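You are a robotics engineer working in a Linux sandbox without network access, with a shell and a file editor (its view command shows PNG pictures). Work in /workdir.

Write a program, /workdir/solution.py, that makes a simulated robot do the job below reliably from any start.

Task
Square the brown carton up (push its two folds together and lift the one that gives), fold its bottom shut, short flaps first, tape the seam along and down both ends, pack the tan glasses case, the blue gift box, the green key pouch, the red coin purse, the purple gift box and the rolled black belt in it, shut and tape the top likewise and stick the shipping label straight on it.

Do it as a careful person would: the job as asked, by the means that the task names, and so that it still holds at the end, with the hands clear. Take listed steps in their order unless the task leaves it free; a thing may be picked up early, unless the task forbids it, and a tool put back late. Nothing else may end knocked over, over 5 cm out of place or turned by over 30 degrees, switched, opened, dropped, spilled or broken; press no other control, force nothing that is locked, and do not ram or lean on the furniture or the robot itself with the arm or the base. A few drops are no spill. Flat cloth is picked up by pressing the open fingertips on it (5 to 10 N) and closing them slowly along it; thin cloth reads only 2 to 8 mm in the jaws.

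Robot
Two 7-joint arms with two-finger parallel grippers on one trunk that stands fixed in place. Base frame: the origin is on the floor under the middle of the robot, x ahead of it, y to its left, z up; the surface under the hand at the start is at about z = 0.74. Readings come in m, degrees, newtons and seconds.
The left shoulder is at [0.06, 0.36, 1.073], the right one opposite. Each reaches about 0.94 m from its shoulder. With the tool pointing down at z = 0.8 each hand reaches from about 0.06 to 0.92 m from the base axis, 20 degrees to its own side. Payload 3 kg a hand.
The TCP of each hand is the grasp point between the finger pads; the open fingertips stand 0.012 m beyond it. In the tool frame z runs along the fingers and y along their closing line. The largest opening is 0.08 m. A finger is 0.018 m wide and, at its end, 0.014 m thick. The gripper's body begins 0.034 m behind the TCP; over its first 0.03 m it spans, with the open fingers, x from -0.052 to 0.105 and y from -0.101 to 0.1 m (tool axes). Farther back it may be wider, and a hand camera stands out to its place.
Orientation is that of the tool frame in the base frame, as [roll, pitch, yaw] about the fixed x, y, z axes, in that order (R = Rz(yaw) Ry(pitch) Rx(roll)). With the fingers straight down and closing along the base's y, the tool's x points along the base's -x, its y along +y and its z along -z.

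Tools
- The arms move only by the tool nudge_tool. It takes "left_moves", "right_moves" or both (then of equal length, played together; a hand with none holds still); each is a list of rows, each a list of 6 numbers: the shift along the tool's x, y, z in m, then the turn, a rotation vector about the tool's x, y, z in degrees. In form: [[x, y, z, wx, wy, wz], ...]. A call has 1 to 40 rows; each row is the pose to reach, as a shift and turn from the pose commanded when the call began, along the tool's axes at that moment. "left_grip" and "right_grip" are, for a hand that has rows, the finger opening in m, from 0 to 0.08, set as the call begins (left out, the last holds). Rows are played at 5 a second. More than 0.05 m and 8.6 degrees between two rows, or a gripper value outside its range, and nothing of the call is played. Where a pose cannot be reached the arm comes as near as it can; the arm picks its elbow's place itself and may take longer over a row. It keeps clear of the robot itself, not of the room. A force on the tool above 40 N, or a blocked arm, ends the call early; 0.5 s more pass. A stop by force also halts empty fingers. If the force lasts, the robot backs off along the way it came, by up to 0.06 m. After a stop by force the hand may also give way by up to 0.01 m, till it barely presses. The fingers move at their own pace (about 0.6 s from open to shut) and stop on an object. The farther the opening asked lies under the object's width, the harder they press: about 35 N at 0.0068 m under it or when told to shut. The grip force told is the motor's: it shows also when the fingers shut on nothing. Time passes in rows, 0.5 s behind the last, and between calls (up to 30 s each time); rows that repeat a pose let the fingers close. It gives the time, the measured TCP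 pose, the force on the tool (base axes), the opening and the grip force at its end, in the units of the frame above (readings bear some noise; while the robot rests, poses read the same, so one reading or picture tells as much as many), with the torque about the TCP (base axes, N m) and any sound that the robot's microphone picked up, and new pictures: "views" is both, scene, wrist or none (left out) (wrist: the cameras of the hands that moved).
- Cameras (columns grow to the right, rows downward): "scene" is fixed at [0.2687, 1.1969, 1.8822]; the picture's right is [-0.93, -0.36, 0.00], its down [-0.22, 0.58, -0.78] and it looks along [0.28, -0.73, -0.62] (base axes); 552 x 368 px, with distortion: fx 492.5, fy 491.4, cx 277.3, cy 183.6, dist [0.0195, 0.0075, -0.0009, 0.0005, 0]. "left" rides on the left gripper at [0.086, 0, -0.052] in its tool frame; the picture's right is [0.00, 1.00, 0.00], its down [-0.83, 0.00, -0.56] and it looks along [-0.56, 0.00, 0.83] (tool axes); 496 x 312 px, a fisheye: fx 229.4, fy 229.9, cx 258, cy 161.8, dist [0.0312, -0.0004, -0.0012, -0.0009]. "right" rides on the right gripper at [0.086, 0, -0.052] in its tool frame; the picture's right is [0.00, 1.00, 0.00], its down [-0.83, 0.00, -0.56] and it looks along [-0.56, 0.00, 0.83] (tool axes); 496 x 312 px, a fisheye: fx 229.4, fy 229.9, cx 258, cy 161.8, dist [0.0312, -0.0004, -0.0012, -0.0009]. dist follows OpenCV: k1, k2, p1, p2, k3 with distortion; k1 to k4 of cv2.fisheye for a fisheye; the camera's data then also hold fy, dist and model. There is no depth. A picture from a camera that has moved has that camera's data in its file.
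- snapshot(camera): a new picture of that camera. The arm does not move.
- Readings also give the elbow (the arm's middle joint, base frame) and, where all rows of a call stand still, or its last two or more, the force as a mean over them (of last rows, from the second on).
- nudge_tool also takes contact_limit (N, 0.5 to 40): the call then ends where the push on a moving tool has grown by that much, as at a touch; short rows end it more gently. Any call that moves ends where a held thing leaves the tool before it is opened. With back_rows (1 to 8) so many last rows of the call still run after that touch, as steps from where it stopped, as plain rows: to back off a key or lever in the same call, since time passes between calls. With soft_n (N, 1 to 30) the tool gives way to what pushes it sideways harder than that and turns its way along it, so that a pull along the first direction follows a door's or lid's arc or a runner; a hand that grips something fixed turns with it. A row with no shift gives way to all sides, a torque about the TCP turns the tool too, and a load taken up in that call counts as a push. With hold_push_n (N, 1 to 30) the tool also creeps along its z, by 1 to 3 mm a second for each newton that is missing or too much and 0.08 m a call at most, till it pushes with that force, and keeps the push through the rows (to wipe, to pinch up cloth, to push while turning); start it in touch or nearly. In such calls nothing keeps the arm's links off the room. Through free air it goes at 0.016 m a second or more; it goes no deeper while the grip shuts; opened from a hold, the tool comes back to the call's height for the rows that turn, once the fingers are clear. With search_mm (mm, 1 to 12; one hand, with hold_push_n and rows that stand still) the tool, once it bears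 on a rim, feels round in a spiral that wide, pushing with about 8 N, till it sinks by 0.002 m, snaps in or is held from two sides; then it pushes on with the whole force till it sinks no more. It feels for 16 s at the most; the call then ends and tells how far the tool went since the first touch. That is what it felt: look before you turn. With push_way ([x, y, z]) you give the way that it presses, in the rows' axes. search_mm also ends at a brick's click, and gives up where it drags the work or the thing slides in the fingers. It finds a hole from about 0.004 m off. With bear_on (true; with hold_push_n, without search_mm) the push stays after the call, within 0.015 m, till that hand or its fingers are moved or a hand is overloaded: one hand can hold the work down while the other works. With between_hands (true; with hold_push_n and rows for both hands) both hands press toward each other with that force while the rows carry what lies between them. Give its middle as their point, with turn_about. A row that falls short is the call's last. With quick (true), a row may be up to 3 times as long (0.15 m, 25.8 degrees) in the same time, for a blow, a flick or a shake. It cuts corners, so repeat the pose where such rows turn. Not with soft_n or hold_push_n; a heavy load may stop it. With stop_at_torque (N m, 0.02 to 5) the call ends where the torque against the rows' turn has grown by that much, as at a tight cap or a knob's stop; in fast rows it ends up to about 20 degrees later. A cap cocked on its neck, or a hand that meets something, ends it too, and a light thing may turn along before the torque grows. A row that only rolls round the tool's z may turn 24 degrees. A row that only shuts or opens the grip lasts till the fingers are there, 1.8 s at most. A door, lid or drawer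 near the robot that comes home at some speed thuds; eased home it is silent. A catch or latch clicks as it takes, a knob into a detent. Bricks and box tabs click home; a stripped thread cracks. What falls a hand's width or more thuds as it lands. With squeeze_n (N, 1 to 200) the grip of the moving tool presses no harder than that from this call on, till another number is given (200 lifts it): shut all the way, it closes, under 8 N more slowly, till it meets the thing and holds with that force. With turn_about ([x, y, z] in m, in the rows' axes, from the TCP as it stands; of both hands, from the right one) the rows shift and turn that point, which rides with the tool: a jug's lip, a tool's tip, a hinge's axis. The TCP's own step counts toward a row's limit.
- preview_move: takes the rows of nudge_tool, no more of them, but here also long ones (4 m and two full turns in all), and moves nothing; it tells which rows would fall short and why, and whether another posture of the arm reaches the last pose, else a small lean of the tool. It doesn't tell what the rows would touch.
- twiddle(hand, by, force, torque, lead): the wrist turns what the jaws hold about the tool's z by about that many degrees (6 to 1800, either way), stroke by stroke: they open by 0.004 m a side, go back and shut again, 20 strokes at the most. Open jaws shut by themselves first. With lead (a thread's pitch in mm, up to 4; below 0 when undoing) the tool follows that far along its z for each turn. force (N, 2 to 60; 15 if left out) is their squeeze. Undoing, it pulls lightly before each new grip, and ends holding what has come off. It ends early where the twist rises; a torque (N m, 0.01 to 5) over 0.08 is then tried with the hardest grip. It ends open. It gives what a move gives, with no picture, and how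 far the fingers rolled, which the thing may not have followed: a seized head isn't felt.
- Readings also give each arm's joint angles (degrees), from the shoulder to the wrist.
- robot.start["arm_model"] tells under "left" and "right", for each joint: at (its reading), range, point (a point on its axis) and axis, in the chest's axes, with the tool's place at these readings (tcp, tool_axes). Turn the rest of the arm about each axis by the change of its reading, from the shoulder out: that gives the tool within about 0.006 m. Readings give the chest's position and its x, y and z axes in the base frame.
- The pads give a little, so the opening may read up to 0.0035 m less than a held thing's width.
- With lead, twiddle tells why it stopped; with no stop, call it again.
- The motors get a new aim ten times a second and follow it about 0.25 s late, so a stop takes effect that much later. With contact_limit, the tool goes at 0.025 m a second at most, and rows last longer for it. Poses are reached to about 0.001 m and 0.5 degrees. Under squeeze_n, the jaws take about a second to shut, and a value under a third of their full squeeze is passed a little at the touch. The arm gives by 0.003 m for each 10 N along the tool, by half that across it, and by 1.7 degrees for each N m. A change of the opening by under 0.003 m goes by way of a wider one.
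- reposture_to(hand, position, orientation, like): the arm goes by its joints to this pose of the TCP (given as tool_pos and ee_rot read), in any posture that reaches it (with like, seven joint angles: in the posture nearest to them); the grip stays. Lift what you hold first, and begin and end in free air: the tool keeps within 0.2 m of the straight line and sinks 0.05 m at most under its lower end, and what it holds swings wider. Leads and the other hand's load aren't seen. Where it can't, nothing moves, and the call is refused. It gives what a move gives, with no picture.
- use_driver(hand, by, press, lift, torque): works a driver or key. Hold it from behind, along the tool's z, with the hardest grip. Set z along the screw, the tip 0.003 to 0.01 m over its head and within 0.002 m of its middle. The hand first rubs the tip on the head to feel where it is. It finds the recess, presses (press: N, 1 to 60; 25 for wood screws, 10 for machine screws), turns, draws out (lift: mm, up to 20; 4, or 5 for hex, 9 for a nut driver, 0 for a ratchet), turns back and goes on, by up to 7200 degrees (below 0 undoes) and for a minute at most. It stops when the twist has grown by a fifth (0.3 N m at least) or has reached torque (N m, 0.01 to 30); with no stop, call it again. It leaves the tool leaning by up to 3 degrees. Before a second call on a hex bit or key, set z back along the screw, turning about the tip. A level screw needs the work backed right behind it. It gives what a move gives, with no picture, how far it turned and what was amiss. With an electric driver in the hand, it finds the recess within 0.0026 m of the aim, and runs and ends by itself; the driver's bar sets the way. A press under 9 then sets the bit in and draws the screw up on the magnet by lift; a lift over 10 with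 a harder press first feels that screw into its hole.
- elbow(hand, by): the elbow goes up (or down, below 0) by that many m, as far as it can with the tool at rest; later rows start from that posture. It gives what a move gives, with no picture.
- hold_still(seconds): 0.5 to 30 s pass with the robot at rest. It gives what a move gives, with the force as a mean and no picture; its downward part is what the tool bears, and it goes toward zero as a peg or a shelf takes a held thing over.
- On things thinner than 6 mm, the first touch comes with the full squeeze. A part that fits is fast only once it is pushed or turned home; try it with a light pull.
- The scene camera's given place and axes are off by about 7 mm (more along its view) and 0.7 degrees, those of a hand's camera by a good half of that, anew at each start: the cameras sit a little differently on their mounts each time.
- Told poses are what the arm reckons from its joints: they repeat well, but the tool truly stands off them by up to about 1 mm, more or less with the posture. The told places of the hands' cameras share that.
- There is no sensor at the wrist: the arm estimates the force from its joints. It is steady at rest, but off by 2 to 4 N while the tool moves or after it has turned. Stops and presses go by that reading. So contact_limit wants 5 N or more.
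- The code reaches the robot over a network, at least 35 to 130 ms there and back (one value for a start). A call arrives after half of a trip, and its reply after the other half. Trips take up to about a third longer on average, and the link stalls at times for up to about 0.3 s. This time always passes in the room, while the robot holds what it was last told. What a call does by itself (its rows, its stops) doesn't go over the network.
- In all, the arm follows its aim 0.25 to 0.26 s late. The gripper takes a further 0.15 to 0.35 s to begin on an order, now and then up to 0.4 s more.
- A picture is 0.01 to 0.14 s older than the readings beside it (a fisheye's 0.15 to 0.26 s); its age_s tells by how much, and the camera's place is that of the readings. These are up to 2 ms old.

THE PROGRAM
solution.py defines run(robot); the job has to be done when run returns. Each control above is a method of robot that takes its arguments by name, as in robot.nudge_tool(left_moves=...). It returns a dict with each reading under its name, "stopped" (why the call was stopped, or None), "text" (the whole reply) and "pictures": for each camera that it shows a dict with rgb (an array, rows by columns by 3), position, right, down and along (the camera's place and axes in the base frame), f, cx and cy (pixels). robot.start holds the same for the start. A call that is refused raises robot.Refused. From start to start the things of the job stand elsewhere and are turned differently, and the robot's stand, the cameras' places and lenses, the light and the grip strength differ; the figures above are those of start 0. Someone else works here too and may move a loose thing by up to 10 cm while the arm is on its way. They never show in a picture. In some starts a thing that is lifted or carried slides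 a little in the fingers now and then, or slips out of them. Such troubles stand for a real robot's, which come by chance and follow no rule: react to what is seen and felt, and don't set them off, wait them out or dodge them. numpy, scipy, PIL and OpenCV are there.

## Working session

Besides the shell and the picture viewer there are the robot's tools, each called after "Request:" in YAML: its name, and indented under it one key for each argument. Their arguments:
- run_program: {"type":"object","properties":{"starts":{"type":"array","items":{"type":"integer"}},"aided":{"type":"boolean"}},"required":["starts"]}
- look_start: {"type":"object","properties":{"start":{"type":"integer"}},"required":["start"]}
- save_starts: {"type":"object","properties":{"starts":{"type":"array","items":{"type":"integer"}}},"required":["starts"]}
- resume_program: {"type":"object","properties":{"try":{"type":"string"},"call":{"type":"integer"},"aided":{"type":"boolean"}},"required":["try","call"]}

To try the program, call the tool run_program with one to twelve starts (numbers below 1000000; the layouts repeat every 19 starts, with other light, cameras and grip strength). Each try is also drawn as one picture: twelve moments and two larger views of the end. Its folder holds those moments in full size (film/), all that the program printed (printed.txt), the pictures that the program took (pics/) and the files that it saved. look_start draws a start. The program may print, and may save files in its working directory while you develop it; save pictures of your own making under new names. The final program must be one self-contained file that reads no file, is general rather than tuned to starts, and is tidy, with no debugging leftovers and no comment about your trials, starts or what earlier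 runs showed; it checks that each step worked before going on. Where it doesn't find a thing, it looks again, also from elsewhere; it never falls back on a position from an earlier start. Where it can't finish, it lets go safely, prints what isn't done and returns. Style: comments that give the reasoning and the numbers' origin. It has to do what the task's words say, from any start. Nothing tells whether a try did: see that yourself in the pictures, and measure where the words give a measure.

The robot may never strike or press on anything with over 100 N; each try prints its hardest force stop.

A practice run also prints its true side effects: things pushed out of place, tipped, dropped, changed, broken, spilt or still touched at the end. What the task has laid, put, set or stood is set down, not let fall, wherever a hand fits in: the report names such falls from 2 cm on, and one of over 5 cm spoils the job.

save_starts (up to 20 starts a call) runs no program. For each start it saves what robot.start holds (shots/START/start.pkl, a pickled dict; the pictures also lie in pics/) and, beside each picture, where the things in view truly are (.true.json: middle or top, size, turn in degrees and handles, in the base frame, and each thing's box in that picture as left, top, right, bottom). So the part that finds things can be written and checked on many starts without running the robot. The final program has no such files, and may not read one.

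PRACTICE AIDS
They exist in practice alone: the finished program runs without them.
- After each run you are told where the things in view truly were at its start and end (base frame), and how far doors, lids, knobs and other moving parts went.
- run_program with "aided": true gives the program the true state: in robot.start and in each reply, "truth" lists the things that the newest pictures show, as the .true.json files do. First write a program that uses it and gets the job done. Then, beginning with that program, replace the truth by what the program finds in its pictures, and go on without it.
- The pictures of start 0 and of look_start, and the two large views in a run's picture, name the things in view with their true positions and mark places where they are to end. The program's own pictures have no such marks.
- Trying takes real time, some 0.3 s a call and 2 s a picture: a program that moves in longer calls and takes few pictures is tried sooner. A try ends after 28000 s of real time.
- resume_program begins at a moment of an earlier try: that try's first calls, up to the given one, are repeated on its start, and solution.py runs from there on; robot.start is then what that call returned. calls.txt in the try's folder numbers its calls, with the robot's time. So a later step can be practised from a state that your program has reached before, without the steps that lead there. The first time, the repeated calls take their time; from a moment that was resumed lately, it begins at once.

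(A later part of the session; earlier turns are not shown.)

```bash
cd /workdir; sed -n 1,330p src/h_job.py
```

```text
# ---------------------------------------------------------------------------- the job

TAPE_LEG = 0.044        # down the end walls: as long as can be without the two strips meeting


def both(frame, tool, values):
    """For each hand the path of tool(hand, value) in a frame."""
    return {hand: [frame @ tool(hand, value) for value in values] for hand in HANDS}


class Load(NamedTuple):
    """What a hand carries: where it was gripped, the opening that frees it, its corners in the tool frame."""
    name: str
    hand: str
    taken_at: np.ndarray
    opening: float
    corners: np.ndarray


class Job(Bench):
    """The steps. Each begins with a look, so that it can be tried again after a trouble."""

    def __init__(self, robot):
        super().__init__(robot)
        self.station = None
        self.middle, self.short, self.long = ON_FLAPS, 0, 0
        self.load = None
        self.gun_home = None        # where the gun was gripped before it slipped, and so has to go back to

    def expect(self, place, short, long):
        """The carton now stands about here, with its upper flaps at these angles."""
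        self.places[CARTON], self.short, self.long = place, short, long
        self.carton_shape, self.carton_solid = standing(self.middle, short, long)

    def short_creases(self):
        return self.places[CARTON] @ level(0, 0, 90, self.middle + SHORT_CREASE)

    def long_creases(self):
        return self.places[CARTON] @ shift(z=self.middle + LONG_CREASE)

    def press(self, hand, poses, way, force):
        """Go on through the poses until the push back along way has grown by force; gives the last one's index."""
        self.arms.move({hand: self.arms.aim[hand]})
        free = self.arms.force(hand)
        for index, tool in enumerate(poses):
            self.arms.move({hand: tool}, step=0.002, rest=2)
            if (self.arms.force(hand) - free) @ way > force:
                return index
        raise Trouble("the hand felt nothing where it was to press")

    # ---- making room

    def look_around(self):
        self.map_table(self.survey([CARTON, GUN, LABEL, *ATTITUDES]))
        self.station = plan_station(self.places)

    def reserved(self):
        """The room for the open carton and for turning it."""
        return [(standing(ON_BOTTOM, SPREAD, SPREAD)[1], packing_place(self.station))] + [
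            (TURNING_ROOM, between(place(self.station), self.station, 0.5)) for place in (across, packing_place)]

    def approach(self, name, hold):
        """Come above an item and look at it; False if it is not where the plan was made for."""
        self.park(*HANDS)
        self.travel({hold.hand: self.places[name] @ hold.tool @ APPROACH}, grip=0.08)
        off = self.locate(name, self.look(hold.hand))
        if off is None:
            self.survey([name])
        return off is not None and off < 0.012 and hold.works(self.places[name], self.obstacles(name))

    def pick(self, name, hold):
        """From above the item: grip it and lift it a little."""
        hand, item, tool = hold.hand, ITEMS[name], self.places[name] @ hold.tool
        self.arms.move({hand: tool @ shift(z=-0.04)}, grip=hold.opening)
        if self.arms.move({hand: tool}, contact_limit=10):
            raise Trouble(f"the hand met something on its way to the {name}")
        width = self.arms.grip(hand, 0, squeeze=25)
        if abs(width - hold.width) > 0.005:
            self.arms.grip(hand, hold.opening)
            raise Trouble(f"the fingers shut to {width:.3f} m on the {name}")
        box = prism(rectangle(-item.length / 2, item.length / 2, -item.width / 2, item.width / 2), 0, item.height)
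        self.load = Load(name, hand, tool, hold.opening, apply(inverse(hold.tool), box))
        self.arms.move({hand: [shift(z=0.01) @ tool, UP @ tool]})

    def put_down(self, hand, tool, opening):
        """Lower the load until it touches, for it may have slid in the fingers, and let go."""
        self.arms.move({hand: tool}, step=0.01, contact_limit=7)
        self.arms.grip(hand, opening)
        self.load, self.arms.trail = None, []

    def put_back(self):
        """Return the load to where it was taken from, gently enough for the heavy tape gun."""
        _, hand, tool, opening, corners = self.load
        self.travel({hand: shift(z=0.11) @ tool}, corners, 0.025, 6)
        self.arms.move({hand: shift(z=0.012) @ tool}, step=0.012)
        self.put_down(hand, tool, opening)
        self.arms.move({hand: UP @ tool})

    def shift_item(self, name, hold, goal):
        hand, end = hold.hand, goal @ hold.tool
        if not self.approach(name, hold):
            return
        if hold.width:
            self.pick(name, hold)
            self.travel({hand: end @ APPROACH}, self.load.corners)
            self.arms.move({hand: shift(z=0.02) @ end})
            self.put_down(hand, end, hold.opening)
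        else:
            start = self.places[name] @ hold.tool
            self.arms.move({hand: shift(z=0.006) @ start}, step=0.02, grip=hold.opening, rest=2)
            self.press(hand, [shift(z=-depth) @ start for depth in np.arange(0, 0.008, 0.001)], Z, 5)
            end[2, 3] = self.arms.aim[hand][2, 3]
            self.arms.move({hand: end}, step=0.01)
        self.places[name] = goal
        self.arms.move({hand: end @ APPROACH}, rest=2)
        self.arms.grip(hand, 0.08)
        if name in ATTITUDES and self.locate(name, self.look(hand)) is None:
            self.survey([name])

    def find_fallen(self, name):
        """Find an item that has slipped from the fingers, and lay it flat if it stands on a narrow face."""
        for _ in range(4):
            for attitude in ATTITUDES[name]:
                self.places.pop(attitude, None)
            for views in self.overview():
                found = {attitude: self.find(attitude, views) for attitude in ATTITUDES[name]}
                attitude = max(found, key=lambda key: found[key][0])
                support, place = found[attitude]
                if support > CLEAR:
                    break
            if support < FOUND:
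                raise Trouble(f"the {name} is not seen on the table")
            self.places[attitude] = place
            if attitude == name:
                return
            self.shift_item(attitude, *plan_toppling(attitude, place, self.obstacles(attitude)))
        raise Trouble(f"the {name} does not lie flat")

    def free_item(self, name, reserved, is_free):
        """Move the item, and neighbours that are in its way, until is_free(); False if that fails."""
        for _ in range(7):
            if is_free():
                return True
            plan = plan_next_shift(name, self.places, self.obstacles()[-1], reserved, self.bare)
            if plan is None:
                return False
            self.shift_item(*plan)
        return is_free()

    def clear(self, rooms):
        """Move all items out of these rooms."""
        for name in ITEMS:
            if name in self.places and not self.free_item(
                    name, self.reserved() + rooms, lambda: gap(SOLIDS[name], self.places[name], rooms) > 0.004):
                raise Trouble(f"the {name} is in the way and cannot be moved")

    def make_room(self):
        """Slide the flat carton to where the fingers fit beside both of its folds."""
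        way = plan_drag(self.places)
        self.clear([(SQUARING_ROOM, way[-1]), (TURNING_ROOM, self.station)] + [(FLAT_SOLID, place) for place in way])
        planned_from = self.places[CARTON]
        self.watch_carton()
        start = self.places[CARTON]
        if apart(start, planned_from)[0] > 0.01:
            raise Trouble("the carton has been moved")
        self.travel({hand: start @ pressing_flat(hand, -0.06) for hand in HANDS})
        # 2.5 mm into the card give about 6 N a hand; the pads hold on it better than it does on the table.
        self.arms.land({hand: start @ pressing_flat(hand, 0.0025) for hand in HANDS})
        self.arms.move({hand: [place @ pressing_flat(hand, 0.0025) for place in way] for hand in HANDS})
        self.arms.move(both(way[-1], pressing_flat, [-0.06]))
        self.places[CARTON] = way[-1]
        self.watch_carton()
        if np.dot(apart(self.places[CARTON], way[-1]), (1, 0.002)) > 0.016:
            raise Trouble("the carton did not slide along")
        # What lies behind or beside the station can be reached more easily now than past the open carton.
        for name in ATTITUDES:
            if abs(self.places[name][1, 3] - self.station[1, 3]) < 0.3:
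                self.free_item(name, self.reserved() + [(SQUARING_ROOM, self.places[CARTON])], lambda: packing_hold(
                    name, self.places[name], self.obstacles(name)[:-1] + self.reserved()[:1]))

    # ---- erecting the carton

    def square_up(self):
        self.watch_carton()
        flat, arms = self.places[CARTON], self.arms

        def at_folds(*stages):      # a stage is the walls' angle and how far each hand aims into its fold
            return {"left": [flat @ pushing_left_fold(*stage) for stage in stages],
                    "right": [flat @ lifting_right_fold(*stage) for stage in stages]}

        self.travel({hand: UP @ path[0] for hand, path in at_folds((2, -0.009)).items()}, grip=0.08)
        arms.grip("left", 0.04)
        arms.move(at_folds((2, -0.009)), step=0.02)
        free = self.squeeze()
        # The arms give 1 mm for each newton. Once it is lifted a little, the right fold gives at 10 to 20 N.
        arms.move(at_folds((2, 0.004), (8, 0.004), (8, 0.015)), step=0.005, rest=3)
        arms.move(at_folds((14, 0.01), (20, 0.007), (25, 0.006), (30, 0.005)), step=0.008, rest=2)
        if not 2 < self.squeeze() - free < 19:      # still flat, it would be 13 mm wider and take 25 N
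            arms.move(at_folds((2, 0.004), (2, -0.009)), step=0.008)
            raise Trouble("the carton's fold did not give")
        arms.move(at_folds(*[(angle, np.interp(angle, [30, 60], [0.005, 0.002])) for angle in sweep(33, 88, 2.5)]))
        arms.move({"right": flat @ bending_walls(90, 0.003)}, step=0.003)
        arms.move({"left": [shift(0, 0.02, 0.06) @ arms.aim["left"], shift(0, 0.18, 0.22) @ arms.aim["left"]]})
        # A crease keeps about two thirds of its bend, so the walls go on to just short of their
        # limit of 135 degrees in order to rest square.
        arms.move({"right": [flat @ bending_walls(angle, 0.003) for angle in sweep(90, 131, 3)]})
        arms.wait(55)
        arms.move({"right": [flat @ bending_walls(angle, 0.001) for angle in sweep(128, 88, 3)]})
        arms.move({"right": shift(z=0.05) @ arms.aim["right"]}, step=0.01)
        self.carton_shape, self.carton_solid = lying(88)

    def stand_up(self):
        """Clamp the tube by its short walls and stand it on its top flaps at the station."""
        self.watch_carton()
        start, end = self.places[CARTON] @ shift(z=FLANK), level(*self.station[:2, 3], 0, TABLE + ON_FLAPS)

        def clamp(hand, room):      # high on the walls and rolled, to keep the gripper above the gun
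            return clamping(hand, END + room, 0.05, -55)

        self.travel({hand: start @ clamp(hand, 0.03) for hand in HANDS}, grip=0.035)
        self.clamp(both(start, clamp, [-0.0035]))
        height = TABLE + np.hypot(FLAP_END, FLANK) + 0.008
        turning = [pose(np.r_[between(start, end, s)[:2, 3], height], between(start, end, s)[:3, :3] @ rot(Y, 90 * s))
                   for s in np.linspace(0, 1, 14)]
        end = end @ pose(rotation=rot(Y, 90))
        self.arms.move({hand: [frame @ clamp(hand, -0.0035) for frame in turning + [shift(z=0.008) @ end]]
                        for hand in HANDS}, step=0.02)
        self.arms.move(both(end, clamp, [-0.0035]), step=0.004)
        self.arms.move(both(end, clamp, [0.035]), step=0.01)
        self.expect(across(self.station), 0, 0)

    def squeeze(self):
        """The force with which the hands are pushed apart."""
        return (self.arms.force("left") - self.arms.force("right"))[1] / 2

    def clamp(self, paths):
        """Close both hands on the carton and make sure that it is between them."""
        free = self.squeeze()
        self.arms.move(paths, step=0.01, rest=2)
        if self.squeeze() - free < 2.5:
            raise Trouble("the carton is not between the hands")

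    def fold_short_flaps(self, angle, seconds):
        """Bend the short flaps so far and so long that they stay level, else the long ones jam on them.

        A flap that is held for t seconds keeps about 0.52 + 0.028 ln t of its bend.
        """
        self.watch_carton()
        creases, first = self.short_creases(), self.short - 15
        self.travel({hand: UP @ creases @ folding_short(hand, first) for hand in HANDS}, grip=0.08)
        self.arms.move(both(creases, folding_short, sweep(first, 90, 8)), step=0.02)
        self.arms.move(both(creases, folding_short, sweep(90, angle, 5)), contact_limit=20)
        self.arms.wait(seconds)
        self.arms.move(both(creases, folding_short, sweep(angle - 10, 40, 10)))
        self.expect(self.places[CARTON], None, self.long)

    def turn_carton(self, hand, on_flap_at, angle, goal):
        """Take a flap, at this angle, between the fingers and slide the carton to the goal."""
        self.watch_carton()
        start = self.places[CARTON]
        self.park(OTHER[hand])
        self.travel({hand: start @ on_flap_at(angle) @ shift(z=-0.06)}, grip=0.05)
        self.arms.move({hand: start @ on_flap_at(angle)})
        if not 0.001 < self.arms.grip(hand, 0, squeeze=15) < 0.007:
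            raise Trouble("the fingers missed the flap")
        self.arms.move({hand: [start @ on_flap_at(a) for a in sweep(angle, 0, 8)]
                        + [between(start, goal, s) @ on_flap_at(0) for s in np.linspace(0, 1, 16)]})
        self.arms.grip(hand, 0.05)
        self.arms.move({hand: UP @ self.arms.aim[hand]})
        self.places[CARTON] = goal

    def turn_for_taping(self):
        def near_long_flap(angle):
            crease = pose((0, BOARD / 2 - FLANK, self.middle + LONG_CREASE), rot(X, -angle))
            return crease @ pose((0, 0, FLAP - 0.013), rot(Z, 180) @ DOWN)

        self.turn_carton("right", near_long_flap, self.long, self.station)
        self.expect(self.station, None, (self.long, 0.4 * self.long))       # the held flap springs partly back

    def fold_long_flaps(self):
        """Fold both; they spring back to about 48 degrees, and the left hand then holds them shut."""
        self.watch_carton()
        creases = self.long_creases()
        self.travel({hand: UP @ creases @ folding_long(hand, -48) for hand in HANDS}, grip=0.08)
        self.arms.move(both(creases, folding_long, sweep(-48, 0, 12)), step=0.02)
        if self.arms.move(both(creases, folding_long, sweep(0, 88, 5)), contact_limit=22):
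            raise Trouble("the long flaps jam")
        self.arms.wait(10)
        self.arms.move(both(creases, folding_long, sweep(80, 20, 10)))
        self.expect(self.places[CARTON], None, 50)

    # ---- taping

    def fetch_gun(self):
        self.visit(GUN, {"right": pose((0, 0, 0.22), DOWN)}, grip=0.08)
        tool = self.places[GUN] @ pose((0, 0, GUN_GRIP_HEIGHT), DOWN)
        self.arms.move({"right": shift(z=0.04) @ tool}, grip=0.045)
        if self.arms.move({"right": tool}, contact_limit=10):
            raise Trouble("the hand met something on its way to the tape gun")
        # A push on the roller pries the jaws open, unless a finger is braced against the roll.
        self.arms.grip("right", GUN_HANDLE_WIDTH + 0.002)
        tool = tool @ shift(-0.012)
        self.arms.move({"right": tool}, step=0.003)
        if abs(self.arms.grip("right", 0) - GUN_HANDLE_WIDTH) > 0.004:
            self.arms.grip("right", 0.045)
            raise Trouble("the fingers missed the tape gun's handle")
        self.load = Load(GUN, "right", tool if self.gun_home is None else self.gun_home, 0.045, GUN_LOAD)
        self.gun_home = None

    def handle_distance(self):
        """How far the held gun's handle is from the hand camera, by how wide it looks."""
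        across_it = np.linspace((0.082, -0.04, -0.014), (0.082, 0.04, -0.014), 400)     # 38 mm below the camera
        width = 0.08 * self.look("right")[0].share(["red"], apply(self.arms.tool("right"), across_it))
        return 0.038 * GUN_HANDLE_WIDTH / max(width, 0.001)

    def tape_seam(self):
        self.watch_carton()
        top, arms = self.long_creases(), self.arms
        self.park("right")
        self.travel({"left": shift(z=0.11) @ top @ HOLD_ASTRIDE}, grip=0.08)
        arms.land({"left": top @ HOLD_ASTRIDE})
        self.fetch_gun()
        ahead, reach = top[:3, 0], END + ROLLER_RADIUS
        # While the gun is level its weight nearly turns it between the pads, so it is carried gently,
        # and any turn is measured and allowed for. It comes in from the right, behind the left hand.
        lying_flat = self.handle_distance()
        arms.move({"right": shift(z=0.05) @ arms.aim["right"]}, step=0.007)
        self.travel({"right": shift(-0.02, -0.22) @ top @ taping(reach + 0.02, 0.03, 0)}, GUN_LOAD, 0.016, 5)
        droop = np.degrees((lying_flat - self.handle_distance()) / 0.082)
        print("droop", droop)
```

```bash
cd /workdir; sed -n 331,640p src/h_job.py; cat src/z_debug.py src/mk.py
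```

```text
        if abs(droop) > 12:
            raise Trouble("the tape gun has turned in the fingers")

        def gun_at(x, z, lean):
            return top @ taping(x, z, lean) @ pose(rotation=rot(Y, -droop))

        def roll(*places, step=0.004):
            arms.move({"right": [gun_at(*place) for place in places]}, step=step, turn=5)

        # Arm and carton give about 13 mm before the tape's end takes; a softer try leaves no mark.
        roll((reach + 0.016, 0.03, 1), (reach + 0.013, -TAPE_LEG, 1), step=0.04)
        arms.sounds = ""
        for x in reach - np.arange(0.013, 0.026, 0.003):
            roll((x + 0.012, -TAPE_LEG, 1), step=0.01)
            roll((x, -TAPE_LEG, 1), (x, -0.028, 1))
            if arms.hears("rip"):
                break
        else:
            raise Trouble("no tape came off the roll on the far wall")
        roll((x - 0.002, -0.025, 1), (x - 0.003, -0.004, 1), step=0.004)
        # Round both edges the roller stays clear of the card, where it would catch; the tape wraps by itself.
        roll((reach, 0, 1), (END + 0.011, 0.008, 1), (END + 0.005, 0.016, 1),
             (END - 0.004, 0.02, 1), (END - 0.014, 0.021, 0), step=0.004)
        heights = np.arange(0.018, 0.002, -0.001)
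        z = heights[self.press("right", [gun_at(END - 0.014, h, 0) for h in heights], Z, 5)]
        roll((0.04, z, 0), step=0.008)
        self.expect(self.places[CARTON], None, None)
        self.change_hold(top)
        arms.sounds = ""
        # The arm cannot fold up enough to keep the gun upright, so it leans more and more.
        roll((-0.05, z, -20), (-0.08, z, -35), (-0.112, z - 0.002, -50), (-0.12, z - 0.002, -55), step=0.01)
        if not arms.hears("rip"):
            raise Trouble("no tape came off the roll along the seam")
        roll((-END - 0.004, z, -55), (-END - 0.012, 0.008, -60), (-reach - 0.006, -0.01, -70),
             (-reach - 0.006, -0.023, -78), step=0.006)
        depths = np.arange(-0.002, 0.02, 0.002) - reach
        touch = depths[self.press("right", [gun_at(d, -0.023, -78) for d in depths], -ahead, 4.5)]
        for x in touch + np.arange(0.001, 0.008, 0.002):
            roll((x, -0.023, -78))
            if arms.hears("rip"):
                break
        else:
            raise Trouble("no tape came off the roll on the near wall")
        roll((x + 0.001, -TAPE_LEG, -78))
        # Standing the gun up on its roller brings the blade to the tape, at about 40 degrees.
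        roll(*[(x, -TAPE_LEG, lean) for lean in sweep(-78, -46, 4)], step=0.02)
        for depth, lean in product((0, 0.003, 0.006), (-42, -38)):
            roll((x + depth, -TAPE_LEG, lean), step=0.008)
            if arms.hears("snap"):
                break
        roll((-reach - 0.05, -TAPE_LEG, lean), step=0.012)
        arms.move({"right": shift(0, -0.2, 0.05) @ top @ taping(-reach - 0.06, -0.05, -20)})
        self.put_back()
        arms.move({"left": UP @ arms.aim["left"]})

    def change_hold(self, top):
        """The left hand leaves the seam to the gun and holds the carton from the side."""
        self.arms.move({"left": [shift(z=0.04) @ top @ HOLD_ASTRIDE, top @ shift(0, 0.17, 0.06) @ HOLD_ASTRIDE,
                                 top @ shift(-0.03, 0.08, 0.05) @ HOLD_ASIDE, top @ shift(z=0.02) @ HOLD_ASIDE]})
        self.arms.land({"left": top @ HOLD_ASIDE})

    # ---- turning it over and opening the top

    def turn_over(self):
        """Clamp the long walls and roll the carton end over end."""
        self.watch_carton()
        start = self.places[CARTON] @ shift(z=ON_FLAPS)
        goal = level(0.665, self.station[1, 3], -5)
        high, end = shift(z=0.07) @ start, goal @ shift(z=ON_BOTTOM + 0.001)

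        def below(hand, room):      # fingers pointing a little up, so that the camera clears the flaps
            return clamping(hand, FLANK + room, -0.01, -180, -12)

        def above(hand, room):      # wrists raised, so that the arms clear the table
            return clamping(hand, FLANK + room, 0.01, 0, 30)

        self.park(*HANDS)
        self.travel({hand: start @ below(hand, 0.03) for hand in HANDS}, grip=0.07)
        self.clamp(both(start, below, [-0.004]))
        self.arms.move({hand: [high @ clamping(hand, FLANK - 0.004, 0.01 * cos(roll), roll) for roll in sweep(-180, 0, 6)]
                        + [between(high, shift(z=0.08) @ end, s) @ clamping(hand, FLANK - 0.004, 0.01, 0, 30 * s)
                           for s in np.linspace(0.2, 1, 5)] + [shift(z=0.008) @ end @ above(hand, -0.004)]
                        for hand in HANDS}, step=0.02)
        self.arms.move(both(end, above, [-0.004]), step=0.004)
        self.arms.move(both(end, above, [0.022]), step=0.01)
        self.middle = ON_BOTTOM
        self.expect(goal, 0, 0)

    def spread(self, creases, tool, opening):
        self.travel({hand: UP @ creases @ tool(hand, -9) for hand in HANDS}, grip=opening)
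        self.arms.move(both(creases, tool, sweep(-9, 70, 10)))
        self.arms.move(both(creases, tool, sweep(70, 10, 10)))
        self.arms.move({hand: UP @ self.arms.aim[hand] for hand in HANDS})

    def spread_long_flaps(self):
        """Upright flaps would be in the wrist's way when the hand reaches down to the floor."""
        self.park(*HANDS)
        self.watch_carton()
        self.spread(self.long_creases(), spreading_long, 0.08)
        self.expect(self.places[CARTON], 0, SPREAD)

    def turn_for_packing(self):
        def near_short_flap(_):
            return pose((BOARD / 2 - END, 0, ON_BOTTOM + SHORT_CREASE + FLAP - 0.013), rot(Z, -90) @ DOWN)

        self.turn_carton("left", near_short_flap, 0, packing_place(self.station))

    def spread_short_flaps(self):
        self.watch_carton()
        self.spread(self.short_creases(), spreading_short, 0.06)
        self.expect(self.places[CARTON], SPREAD, SPREAD)

    # ---- packing

    def floor(self):
        return self.places[CARTON] @ level(0, 0, 90, FLOOR)

    def pack(self, name, y, level_, push_to):
        """Set the item down at y, level_ above the floor, and push it on until its near side is at push_to."""
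        item = ITEMS[name]

        def hold_now():
            return packing_hold(name, self.places[name], self.obstacles(name))

        for _ in range(4):
            if not self.free_item(name, self.obstacles()[-1:], hold_now):
                raise Trouble(f"the fingers cannot get at the {name}")
            hold = hold_now()
            if self.approach(name, hold):
                break
        else:
            raise Trouble(f"the {name} is not seen clearly")
        hand, way = hold.hand, np.sign(push_to)
        self.pick(name, hold)
        self.travel({hand: self.floor() @ inside(0, 0.26)}, self.load.corners)
        if self.locate(CARTON, self.look(hand)) is None:
            raise Trouble("the carton is not seen under the hand")
        # The gripper is nearly as long as the carton; tilting it takes the fingers farther toward an end.
        # The stack's first item comes down on the roomy side too, so that no finger lands on a neighbour.
        floor, side = self.floor(), way or int(level_ < 0)

        def over(y, tilt, room):
            return floor @ inside(y, level_ + room + item.grip_height * cos(tilt) + item.width / 2 * abs(sin(tilt)), tilt)

        self.arms.move({hand: [floor @ inside(0, 0.23), floor @ inside(0, 0.14),
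                               floor @ inside(0.022 * side, 0.11, 12 * side), over(0.022 * side, 12 * side, 0.02)]}, step=0.03)
        self.put_down(hand, [over(0.022 * side, 12 * side, 0.006), over(y, 12 * way, 0.006), over(y, 12 * way, 0)],
                      item.width + 0.007)
        del self.places[name]
        self.arms.move({hand: floor @ inside(y, max(level_, 0) + item.height + 0.028, 12 * way)})
        if way:
            self.push_along(hand, floor, item, way, abs(push_to))
        self.arms.move({hand: [shift(z=0.04) @ self.arms.aim[hand], floor @ inside(0, 0.15), floor @ inside(0, 0.30)]})

    def push_along(self, hand, floor, item, way, distance):
        """Shut fingers go down beside the item; as they open, the back of one pushes it toward the end."""
        height, behind = item.height, -way * max(0.026, item.width / 2)
        self.arms.move({hand: [floor @ inside(0, height + 0.028), floor @ inside(behind, height + 0.028, -15 * way)]}, grip=0)
        self.arms.move({hand: floor @ inside(behind, height + 0.002, -15 * way)}, contact_limit=8)
        upright = floor @ inside(-way * FINGER_THICKNESS, height - 0.002)
        self.arms.move({hand: upright}, step=0.005, turn=3)
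        opening = min(0.08, 2 * distance)
        end = floor @ inside(way * (distance - FINGER_THICKNESS - opening / 2), height - 0.002)
        self.arms.move({hand: [upright] * 3 + [end]}, step=0.005, grip=opening)

    # ---- labelling

    def label_site(self):
        """As the leaflet on the table shows it: lengthwise, in the middle of one long flap."""
        return self.long_creases() @ shift(0, -FLANK / 2, BOARD / 2)

    def peel_label(self):
        self.park("right")
        self.visit(LABEL, {"left": pose((-0.03, 0, 0.24), rot(Y, -10) @ rot(Z, -90) @ DOWN)}, grip=0.08)
        label, (tool, opening) = self.places[LABEL] @ shift(z=FEEDER_HEIGHT), pinching_tab(0)
        self.arms.move({"left": [label @ shift(-0.02, 0, z) @ tool for z in (0.06, -0.003)]}, grip=opening)
        self.arms.move({"left": label @ shift(z=-0.002) @ tool}, step=0.005, rest=2)
        for tool, opening in map(pinching_tab, (20, 38, TAB_PITCH)):
            self.arms.move({"left": label @ tool}, step=0.003, grip=opening, rest=4, squeeze_n=15)
        self.arms.move({"left": label @ shift(-0.024, 0, 0.018) @ tool}, step=0.002)
        self.arms.move({"left": label @ shift(-0.03, 0, 0.11) @ tool}, step=0.02, rest=2)
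        far_end = np.linspace((0.05, 0.01, 0), (0.05, 0.03, 0), 20)
        if self.look("left")[0].share(["white"], apply(label, far_end)) > 0.5:
            raise Trouble("the label stayed on its feeder")

    def stick_label(self):
        self.watch_carton()
        self.peel_label()
        arms = self.arms
        self.travel({"left": self.label_site() @ laying_label(65, 0.09),
                     "right": self.label_site() @ pose((0, -0.19, 0.2), rot(Z, 90) @ DOWN)}, HANGING_LABEL)
        if self.locate(CARTON, self.look(*HANDS)) is None:
            raise Trouble("the carton is not seen under the label")
        site = self.label_site()
        arms.move({"left": [site @ laying_label(65, room) for room in (0.04, 0.01)]})
        arms.move({"left": [site @ laying_label(angle, 0.001) for angle in sweep(65, 0, 5)]}, step=0.008)
        # The glue holds on the lower finger too, so the right hand keeps the label down while it is drawn off.
        arms.move({"right": [site @ shift(0.03, -0.03) @ holding_label(0.06), site @ holding_label(0.008)]}, grip=0.01)
        self.press("right", [site @ holding_label(-depth) for depth in np.arange(0, 0.01, 0.0015)], Z, 7)
        arms.grip("left", 0.012)
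        arms.move({"left": arms.aim["left"] @ shift(z=-0.03)}, step=0.004)
        arms.move({"left": site @ shift(-0.05, 0.12, 0.12) @ laying_label(0, 0)})
        arms.move({"right": site @ holding_label(0.05)})
        self.park("left")

    def press_label(self):
        """Press each third on, near its sides and in its middle; 6 mm beyond the touch give about 12 N."""
        site = self.label_site()
        self.travel({"right": site @ at((TAB, 0, 0.05), DOWN)})
        for opening, x in product((0.04, 0.004), (TAB, 0, -TAB)):
            above, pressed = (site @ at((x, 0, z), DOWN) for z in (0.01, -0.006))
            self.arms.move({"right": above}, grip=opening, rest=4)
            self.arms.move({"right": [pressed] * 5 + [above]}, step=0.002)
        self.check_label()

    def check_label(self):
        self.watch_carton()
        expected = self.label_site() @ shift(z=-FEEDER_HEIGHT)
        (seen,), (support,) = fit(self.look(*HANDS), [(LABEL_SHAPE, expected)], (12, 5, 2))
        print("label", support, apart(seen, expected))
        if support < FOUND or apart(seen, expected)[1] > 5:
            raise Trouble("the label is not seen lying straight on the carton")

    # ---- the whole

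    def steps(self):
        return [("look over the table", self.look_around),
                ("make room round the carton", self.make_room),
                ("square the carton up", self.square_up),
                ("stand it bottom up", self.stand_up),
                ("fold the short bottom flaps", partial(self.fold_short_flaps, 156, 20)),
                ("turn the bottom's seam to the robot", self.turn_for_taping),
                ("fold the long bottom flaps", self.fold_long_flaps),
                ("tape the bottom", self.tape_seam),
                ("turn the carton over", self.turn_over),
                ("spread the long top flaps", self.spread_long_flaps),
                ("turn the carton for packing", self.turn_for_packing),
                ("spread the short top flaps", self.spread_short_flaps),
                *[(f"pack the {entry[0]}", partial(self.pack, *entry)) for entry in PACKING],
                ("fold the short top flaps", partial(self.fold_short_flaps, 149, 120)),
                ("turn the top's seam to the robot", self.turn_for_taping),
                ("fold the long top flaps", self.fold_long_flaps),
                ("tape the top", self.tape_seam),
                ("lay the label on the top", self.stick_label),
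                ("press the label on", self.press_label)]

    def recover(self, trouble):
        """Get the hands out of the work and empty, and find what has slipped from them."""
        fallen = None
        if isinstance(trouble, Slipped) and self.load:
            if self.load.name == GUN:
                self.gun_home = self.load.taken_at
            fallen, self.load = self.load.name, None
        elif self.load and self.load.name == GUN:
            self.arms.move({"right": shift(z=0.02) @ self.arms.aim["right"] @ shift(0.06, 0.015)}, step=0.01)
        elif not self.load:
            self.arms.retrace()
        if self.load:
            self.put_back()
        self.park(*HANDS)
        if fallen in ITEMS:
            self.find_fallen(fallen)
        elif fallen:
            del self.places[fallen]
            self.survey([fallen])
        if CARTON in self.places:
            self.watch_carton()

    def do(self):
        steps, tries = self.steps(), 0
        while steps and tries < 4:
            text, step = steps[0]
            try:
                step()
                steps, tries = steps[1:], 0
            except (Trouble, self.arms.robot.Refused) as trouble:
                print(f"Trying to {text}: {trouble}.")
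                tries += 1
                try:
                    self.recover(trouble)
                except (Trouble, self.arms.robot.Refused) as second:
                    print(f"Backing off: {second}.")
                    break
        self.park(*HANDS)
        print("Not done: " + "; ".join(text for text, _ in steps) if steps else "Done.")


GUN_LOAD = [apply(inverse(pose((0, 0, GUN_GRIP_HEIGHT), DOWN)), SOLIDS[GUN].rim * [1, 1, k]) for k in (0, 2)]
HANGING_LABEL = prism(rectangle(-LABEL_WIDTH / 2, LABEL_WIDTH / 2, -0.02, 0), 0, LABEL_LENGTH)
PACKING = [(BLUE, 0.022, -BOARD, 0.060), (PURSE, -0.022, -BOARD, -0.066), (GREEN, -0.022, -BOARD, -0.029),
           (CASE, 0.009, -BOARD, 0), (PURPLE, 0.004, 0.028, 0), (BELT, 0.0, 0.056, 0)]


def run(robot):
    Job(robot).do()


# ======== debug harness
import pickle, base64, traceback, time as _time
def log(*a):
    with open('log.txt','a') as f: f.write(' '.join(map(str,a))+'\n')
print=log
def _p(T): return '%.0f %.0f %.0f'%tuple(T[:3,3]*1000)
class Spy:
    def __init__(s,r): s.r=r; s.start=r.start; s.Refused=r.Refused; s.n=N0; s.truth={}; s.fresh={}; s.ang={}
    def __getattr__(s,name):
        def call(**k):
            s.n+=1
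            try: r=getattr(s.r,name)(**k)
            except Exception as e: log(' c%d'%s.n,name,'REFUSED',e); raise
            if name=='snapshot':
                s.fresh={t['name']:t for t in r.get('truth') or []}; s.truth.update(s.fresh); o=['%s=%.0f'%(''.join(w[0] for w in n.split()[2:]),t['now']) for n,t in s.fresh.items() if 'now' in t and abs(t['now']-s.ang.get(n,0))>.7]
                s.ang.update({n:t['now'] for n,t in s.fresh.items() if 'now' in t and abs(t['now']-s.ang.get(n,0))>.7})
                if o: log(' c%d snap'%s.n,*o)
                return r
            if name=='preview_move': return r
            o=' c%d t%.0f'%(s.n,r['clock'])
            if name!='nudge_tool': o+=' '+name
            for h in HANDS:
                if h+'_moves' in k or name=='hold_still' or k.get('hand')==h: o+=' |%s %s F%s w%.0f'%(h[0].upper(),' '.join('%.0f'%(x*1000) for x in r[h+'_tool_pos']),','.join('%d'%round(x) for x in r[h+'_wrist_force']),r[h+'_grip_width']*1000)
            if 'right_moves' in k and abs(r['right_grip_width']-.023)<.002 and r['right_grasp_force']>10: o+=' T%s'%','.join('%.1f'%x for x in r['right_torque'])+' w%.1f'%(r['right_grip_width']*1000)
            log(o,r.get('heard') or '',*(['STOP',r['stopped'][:260]] if r['stopped'] else []),*['SHORT '+l[:220] for l in r['text'].split('\n') if 'out of reach' in l])
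            return r
        return call
def _true(job,name):
    d=job.arms.robot.truth; n={GUN:'red tape gun',CARTON:'brown carton'}.get(name,name)
    if name==CARTON and job.carton_solid.halves[0,0]<0.13:
        t=d.get('brown carton inside'); return t and level(*t['top'][:2],t['yaw'])
    n=n.split(' on ')[0]
    if n not in d: return None
    L=level(*d[n]['centre'][:2],d[n]['yaw'])
    if name==GUN: return L@shift(-.034,-.017)
    if name==LABEL: return L@level(0,0,90,0)
    if name==CARTON: return L@level(0,0,90,0)@shift(0,-.085 if job.carton_solid.halves[0,2]<.01 else 0)
    return L
def _err(job,name):
    T=_true(job,name); P=job.places[name]
    return '%s (%.0f %.0f %.1f)'%(name.split()[0],*P[:2,3]*1000,yaw_of(P))+('' if T is None else ' err(%.0f %.0f %.0f)'%(*(P-T)[:2,3]*1000,wrap(yaw_of(P)-yaw_of(T),180)*(name!=BELT)))
_fit,_search,_sup=fit,search,[]
def fit(*a,**k):
    r=_fit(*a,**k); _sup.append('f'+','.join('%.2f'%x for x in r[1])); return r
def search(*a,**k):
    r=_search(*a,**k); _sup.append('s%.2f'%r[0][0]); return r
class Dbg(Job):
    def look(s,*h):
        s.arms.robot.truth={} if not getattr(s,'_sv',0) else s.arms.robot.truth
        V=super().look(*h)
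        for v in V: v.src=(dict(v.picture,rgb=cv2.imencode('.png',np.uint8(v.picture['rgb']))[1]),v.hand,s.arms.tool(v.hand),s.arms.opening(v.hand))
        return V
    def locate(s,name,views,*a,**k):
        pickle.dump(dict(name=name,views=[v.src for v in views],mounts=s.mounts,prior=s.places[name],true=_true(s,name),carton=(s.carton_solid.halves[0],s.middle,s.short,s.long),places=s.places,truth=s.arms.robot.truth),open('loc_%d.pkl'%s.arms.robot.n,'wb'))
        _sup.clear(); r=super().locate(name,views,*a,**k); log('LOC',_err(s,name),'off',r and round(r*1000),*_sup); return r
    def survey(s,names,*a,**k):
        _sup.clear(); s._sv=1
        try: r=super().survey(names,*a,**k)
        except Trouble: log('SURVEY',*_sup); raise
        finally: s._sv=0
        pickle.dump(dict(names=names,views=[v.src for v in r],mounts=s.mounts,true={n:_true(s,n) for n in names}),open('sur_%d.pkl'%s.arms.robot.n,'wb'))
        log('SURVEY',len(r),*[n[:4]+_err(s,n).split('err')[-1] for n in names]); return r
    def shift_item(s,name,hold,goal):
        log('SHIFT',name,hold.hand,'carry' if hold.width else 'slide',_p(goal)); return super().shift_item(name,hold,goal)
    def steps(s):
        def wrapped(i,text,f):
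            def g():
                st={k:v for k,v in s.__dict__.items() if k not in('arms','carton_shape','carton_solid')}; st['aim']=s.arms.aim
                st['cs']=s.carton_shape.__dict__; st['cl']=s.carton_solid.__dict__
                pickle.dump((i,s.arms.robot.n,st),open('state_%d.pkl'%s.arms.robot.n,'wb')); log('STEP',i,text,'@%d'%s.arms.robot.n)
                try: f()
                except Trouble as e:
                    log('TROUBLE',e)
                    if HALT and not isinstance(e,Slipped): raise KeyError('halt')
                    raise
                if i==LAST<23:
                    st={k:v for k,v in s.__dict__.items() if k not in('arms','carton_shape','carton_solid')}; st['aim']=s.arms.aim
                    st['cs']=s.carton_shape.__dict__; st['cl']=s.carton_solid.__dict__
                    pickle.dump((i+1,s.arms.robot.n,st),open('state_%d.pkl'%s.arms.robot.n,'wb')); raise KeyError('halt')
            return g
        return [(t,wrapped(i,t,f)) for i,(t,f) in enumerate(super().steps())][FIRST:LAST+1]
def peek(job,cam='scene'): job.arms.robot.snapshot(camera=cam)
def run(robot):
    job=Dbg(Spy(robot))
    if STATE:
        import zlib
        st=pickle.loads(zlib.decompress(base64.b64decode(STATE)))[2]; job.arms.aim=st.pop('aim')
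        job.carton_shape=Shape.__new__(Shape); job.carton_shape.__dict__=st.pop('cs'); job.carton_solid=Solid.__new__(Solid); job.carton_solid.__dict__=st.pop('cl')
        job.__dict__.update(st); h=job.carton_solid.halves[0]
        job.carton_shape,job.carton_solid=standing(job.middle,job.short,job.long) if h[0]<.13 else (FLAT_SHAPE,FLAT_SOLID) if h[2]<.01 else lying(88)
    try:
        if 'experiment' in globals(): experiment(job)
        elif hasattr(job,'do'): job.do()
        else:
            for t,f in job.steps(): f()
    except Trouble: pass
    except KeyError as e:
        if 'halt' not in str(e): log('EXC',traceback.format_exc()[-700:])
    except Exception: log('EXC',traceback.format_exc()[-700:])
    log('END @%d'%job.arms.robot.n)
#!/usr/bin/env python3
# mk.py final | mk.py LAST [state.pkl] [experiment.py]
import sys,glob,base64,pickle,zlib
src=''.join(open(f).read() for f in sorted(glob.glob('/workdir/src/[a-y]_*.py')))
if sys.argv[1]!='final':
    st=[a for a in sys.argv if a.endswith('.pkl')]; first=n0=0; S=''
    if st: b=open(st[0],'rb').read(); first,n0,_=pickle.loads(b); S=base64.b64encode(zlib.compress(b)).decode()
    src+='\nHALT=%d'%('halt' in sys.argv)+'\nFIRST,LAST,N0,STATE=%d,%s,%d,%r\n'%(first,sys.argv[1],n0,S)+open('/workdir/src/z_debug.py').read()
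    for a in sys.argv[2:]:
        if a.endswith('.py'): src+=open(a).read()
compile(src,'s','exec'); open('/workdir/solution.py','w').write(src); G={'__name__':'x'}; exec(src,G)
import dis,builtins
def lint(c):
    for i in dis.get_instructions(c):
        if i.opname=='LOAD_GLOBAL' and i.argval not in G and not hasattr(builtins,i.argval) and i.argval!='experiment': print('UNDEFINED',i.argval,c.co_name)
    for k in c.co_consts:
        if hasattr(k,'co_code'): lint(k)
lint(compile(src,'s','exec'))
```

```bash
cd /workdir; cat dev/ed.py dev/s.sh dev/sum.sh dev/step.sh dev/dry.py dev/t6.py; ls runs | tail -20
```

```text
def sub(f,*pairs):
    import glob
    p=glob.glob('/workdir/src/'+f+'*')[0]; s=open(p).read()
    for a,b in zip(pairs[::2],pairs[1::2]):
        assert s.count(a)>=1,(f,a); s=s.replace(a,b)
    open(p,'w').write(s)
def cut(f,a,b,new):
    import glob
    p=glob.glob('/workdir/src/'+f+'*')[0]; s=open(p).read()
    i=s.index(a); j=s.index(b,i+1) if b else len(s)
    open(p,'w').write(s[:i]+new+s[j:])
#!/bin/bash
# s.sh [prefix]: troubles and doubtful looks only
cd /workdir; P=${1:-$(ls runs | tail -1 | cut -c1-3)}
for R in runs/$P*; do echo "## $R"; python3 - $R/log.txt <<'PY'
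import sys,re
step=None
for l in open(sys.argv[1]):
    l=l.rstrip()
    if l.startswith('STEP'): step=l; continue
    show=False
    if l.startswith('LOC'):
        f=[float(x) for x in re.findall(r' f([\d.]+)',l)]; e=re.search(r'err\((.*?)\)',l); o=re.search(r'off (\w+)',l)[1]
        show=max(f)<.7 or (e and max(abs(float(x)) for x in e[1].split())>4) or o=='None' or int(o)>15
    elif re.match(r' c\d',l): show=bool(re.search('STOP|SHORT|REFUSED|thud',l)) and 'changed by as much' not in l
    elif l.startswith('droop'): show=abs(float(l.split()[1]))>3
    else: show=not l.startswith(('SHIFT','Trying'))
    if show:
        if step: print(step); step=None
        print('  '+l[:700 if l.startswith(('EXC',' ')) else 230][:330])
PY
done; date
#!/bin/bash
# sum.sh [run prefix]: log lines other than plain calls
cd /workdir; P=${1:-$(ls runs | tail -1 | cut -c1-3)}
for R in runs/$P*; do echo "## $R"; grep -E -v '^ c[0-9]' $R/log.txt | cut -c1-${W:-420}; grep -E 'STOP|SHORT|REFUSED' $R/log.txt | sed "s,the force on the tool changed.*,touch," | cut -c1-250; done; date
#!/bin/bash
# step.sh run from [to]: all log lines of these steps
cd /workdir; sed -n "/^STEP $2 /,/^STEP $((${3:-$2}+1)) /p" $(ls -d runs/$1* | tail -1)/log.txt | cut -c1-${W:-230}
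# kinematic dry run of the whole job: dry.py "range(19)"; numbers >= 19 are random mixtures of layouts
exec(open('/workdir/dev/off.py').read())
from scipy.spatial.distance import cdist
cv2.setNumThreads(1)
def y0(P): return (P[CARTON][1,3]+P[GUN][1,3]+.317+P[LABEL][1,3]-.35)/3
def layout(s):
    P=truth(s)
    if s<19: return P
    r=np.random.default_rng(s); Y0=r.uniform(-.08,.19)
    while 1:
        Q={}
        for n in [CARTON,GUN,LABEL,*ATTITUDES]:
            for k in range(60):
                O=truth(r.integers(19)); T=shift(r.normal()*.008,Y0-y0(O)+r.normal()*.012)@O[n]@level(0,0,r.uniform(-90,90) if n in ITEMS else r.normal()*3,0)
                if min(np.hypot(*(T[:3,3]-SHOULDER[h])[:2]) for h in HANDS)<.886 and gap(SOLIDS.get(n,FLAT_SOLID),T,[(SOLIDS.get(m,FLAT_SOLID),p) for m,p in Q.items()])>(.02 if n in ITEMS else .002): Q[n]=T; break
        if len(Q)==9: return Q
def ik(hand,q,goal):
    for _ in range(25):
        tool,places,axes=forward(hand,q)
        miss=np.r_[goal[:3,3]-tool[:3,3],.3*turn_vector(goal[:3,:3]@tool[:3,:3].T)]
        if abs(miss).max()<3e-4: break
        J=np.vstack([np.cross(axes,tool[:3,3]-places).T,.3*axes.T])
        q=np.clip(q+np.degrees(J.T@np.linalg.solve(J@J.T+1e-4*np.eye(6),miss)),*JOINT_LIMITS.T)
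    return q,abs(miss).max()
class FA(Arms):
    def __init__(s,job):
        s.job=job; s.aim={'left':pose((.56,.173,1.038),DOWN),'right':pose((.613,-.325,1.01),DOWN)}; s.q={'left':np.array([15.7,-.3,4.9,124,0,56.3,20.6]),'right':np.array([5,5,-1.4,121.9,.2,53.2,3.6])}
        s.w=dict(left=.08,right=.08); s.trail=[]; s.sounds=''; s.robot=type('R',(),dict(Refused=KeyError)); s.escaping=False
    def tool(s,h): return s.aim[h].copy()
    def joints(s,h): return s.q[h]
    def force(s,h): return np.zeros(3)
    def opening(s,h): return s.w[h]
    def hears(s,x): return True
    def wait(s,x): pass
    def straighten(s,h):
        if abs(s.q[h]-PARK_JOINTS).max()>12: s.q[h]=ik(h,PARK_JOINTS,PARK[h])[0]
    def grip(s,h,o,squeeze=200):
        j=s.job
        if o==0: f=sys._getframe(1); o=f.f_locals['hold'].width if 'hold' in f.f_locals else .022 if 'gun' in f.f_code.co_name else .003
        s.w[h]=o; return o
    def play(s,rows,opt):
        j=s.job
        for h in rows[0]: s.w[h]=opt.get(h+'_grip',s.w[h])
        for row in rows:
            for h,T in row.items():
                if np.dot(apart(T,s.aim[h]),(1,.002))<1e-4: continue
                s.q[h],m=ik(h,s.q[h],T); s.aim[h]=T
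                if m>1e-3: j.note(h[0]+' SHORT',-m*1000,0)
                mg=np.minimum(s.q[h]-JOINT_LIMITS[:,0],JOINT_LIMITS[:,1]-s.q[h]); j.note('%s j%d'%(h[0],mg.argmin()+1),mg.min(),5)
                pts=apply(T,hand_points(s.w[h])); ap=arm_points(h,s.q[h])
                if j.load and j.load.hand==h and T[2,3]>j.load.taken_at[2,3]+.005: pts=np.vstack([pts,apply(T,np.vstack(j.load.corners))])
                j.note(h[0]+' arm-table',(ap[:,2].min()-TABLE-ARM_RADIUS)*1000,5)
                for n,p in j.places.items():
                    if n==CARTON or n==j.focus or j.load and n==j.load.name or apart(p,T)[0]>.5: continue
                    j.note(h[0]+' '+n.split()[0],1000*min(SOLIDS[n].distance(p,pts),SOLIDS[n].distance(p,ap)-ARM_RADIUS+.004),3)
            A,B=(np.vstack([arm_points(h,s.q[h]),apply(s.aim[h],[(0,0,-.13)])]) for h in HANDS); j.note('arms',cdist(A,B).min()*1000-116,5)
        return False
class Dry(Job):
    def __init__(s,P):
        global Arms
        A=Arms; Arms=lambda r: FA(s); super().__init__(None); Arms=A
        s.P=P; s.notes={}; s.focus=None; s.sq=0; s.shifts=0
    def note(s,k,v,lim):
        if v<lim:
            f=sys._getframe(1)
            while 'h_job' not in f.f_code.co_filename: f=f.f_back
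            k+='@%s%d'%(f.f_code.co_name,f.f_lineno)
            s.notes[s.i,k]=min(v,s.notes.get((s.i,k),lim))
    def look(s,*h): return [type('V',(),dict(share=lambda *a:0))()]
    def survey(s,names):
        for v in s.overview(): break
        s.places.update(s.P)
    def map_table(s,v):
        y=y0(s.P); s.bare=((MAP_X>.55)&(MAP_X<1.0))[:,None]&((MAP_Y>min(y-.58,min(s.P[n][1,3] for n in s.P)-.06))&(MAP_Y<y+.66))
    def locate(s,n,v): return 0
    def approach(s,n,h): s.focus=n; return super().approach(n,h)
    def visit(s,n,*a,**k): super().visit(n,*a,**k); s.focus=n
    def shift_item(s,*a): s.shifts+=1; return super().shift_item(*a)
    def press(s,h,poses,way,f,*a,**k): i=len(poses)//2-1; s.arms.move({h:poses[i]}); return i
    def squeeze(s): s.sq+=8; return s.sq
    def handle_distance(s): return 0
    def check_label(s): pass
    def check_tape(s,*a): pass
    def check_packed(s,*a): pass
def sim(k):
    global print
    print=lambda *a: None
    j=Dry(layout(k)); o=''
    for j.i,(t,f) in enumerate(j.steps()):
        try: f()
        except Trouble as e: o='TROUBLE %d %s'%(j.i,e); break
    return '%d st%.2f sh%d '%(k,j.station[1,3],j.shifts)+', '.join('%d:%s %.0f'%(*a,v) for a,v in j.notes.items())+' '+o
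if __name__=='__main__':
    from multiprocessing import Pool
    for r in Pool(2).imap(sim,eval(sys.argv[1])): print(r,flush=True)
exec(open('/workdir/dev/off.py').read())
ims=[]
for f in sys.argv[1:]:
    d=loadloc(f); B=d['prior']
    for v in d['views']:
        s=np.sign(apply(inverse(B),v.camera()[:3,3])[0])
        im=rect_(v,B,np.arange(-.1,.1,.0006),np.arange(.12,-.01,-.0006),lambda u,w:(s*END,u,w)); im=cv2.convertScaleAbs(im,alpha=160/im[...,2].mean())
        for k in range(11): cv2.line(im,(0,int((.12-k*.01)/.0006)),(20 if k%5 else 50,int((.12-k*.01)/.0006)),(255,255,255),1)
        ims.append(im)
cv2.imwrite('/workdir/v/a.png',tile(ims,4 if len(ims)>6 else 2 if len(ims)<5 else 3))
047_start110
048_start110
049_start110
050_start116
050_start120
050_start125
050_start129
051_start129
052_start129
053_start129
054_start129
055_start129
056_start129
057_start129
058_start2
059_start2
060_start133
060_start137
060_start140
060_start143
```

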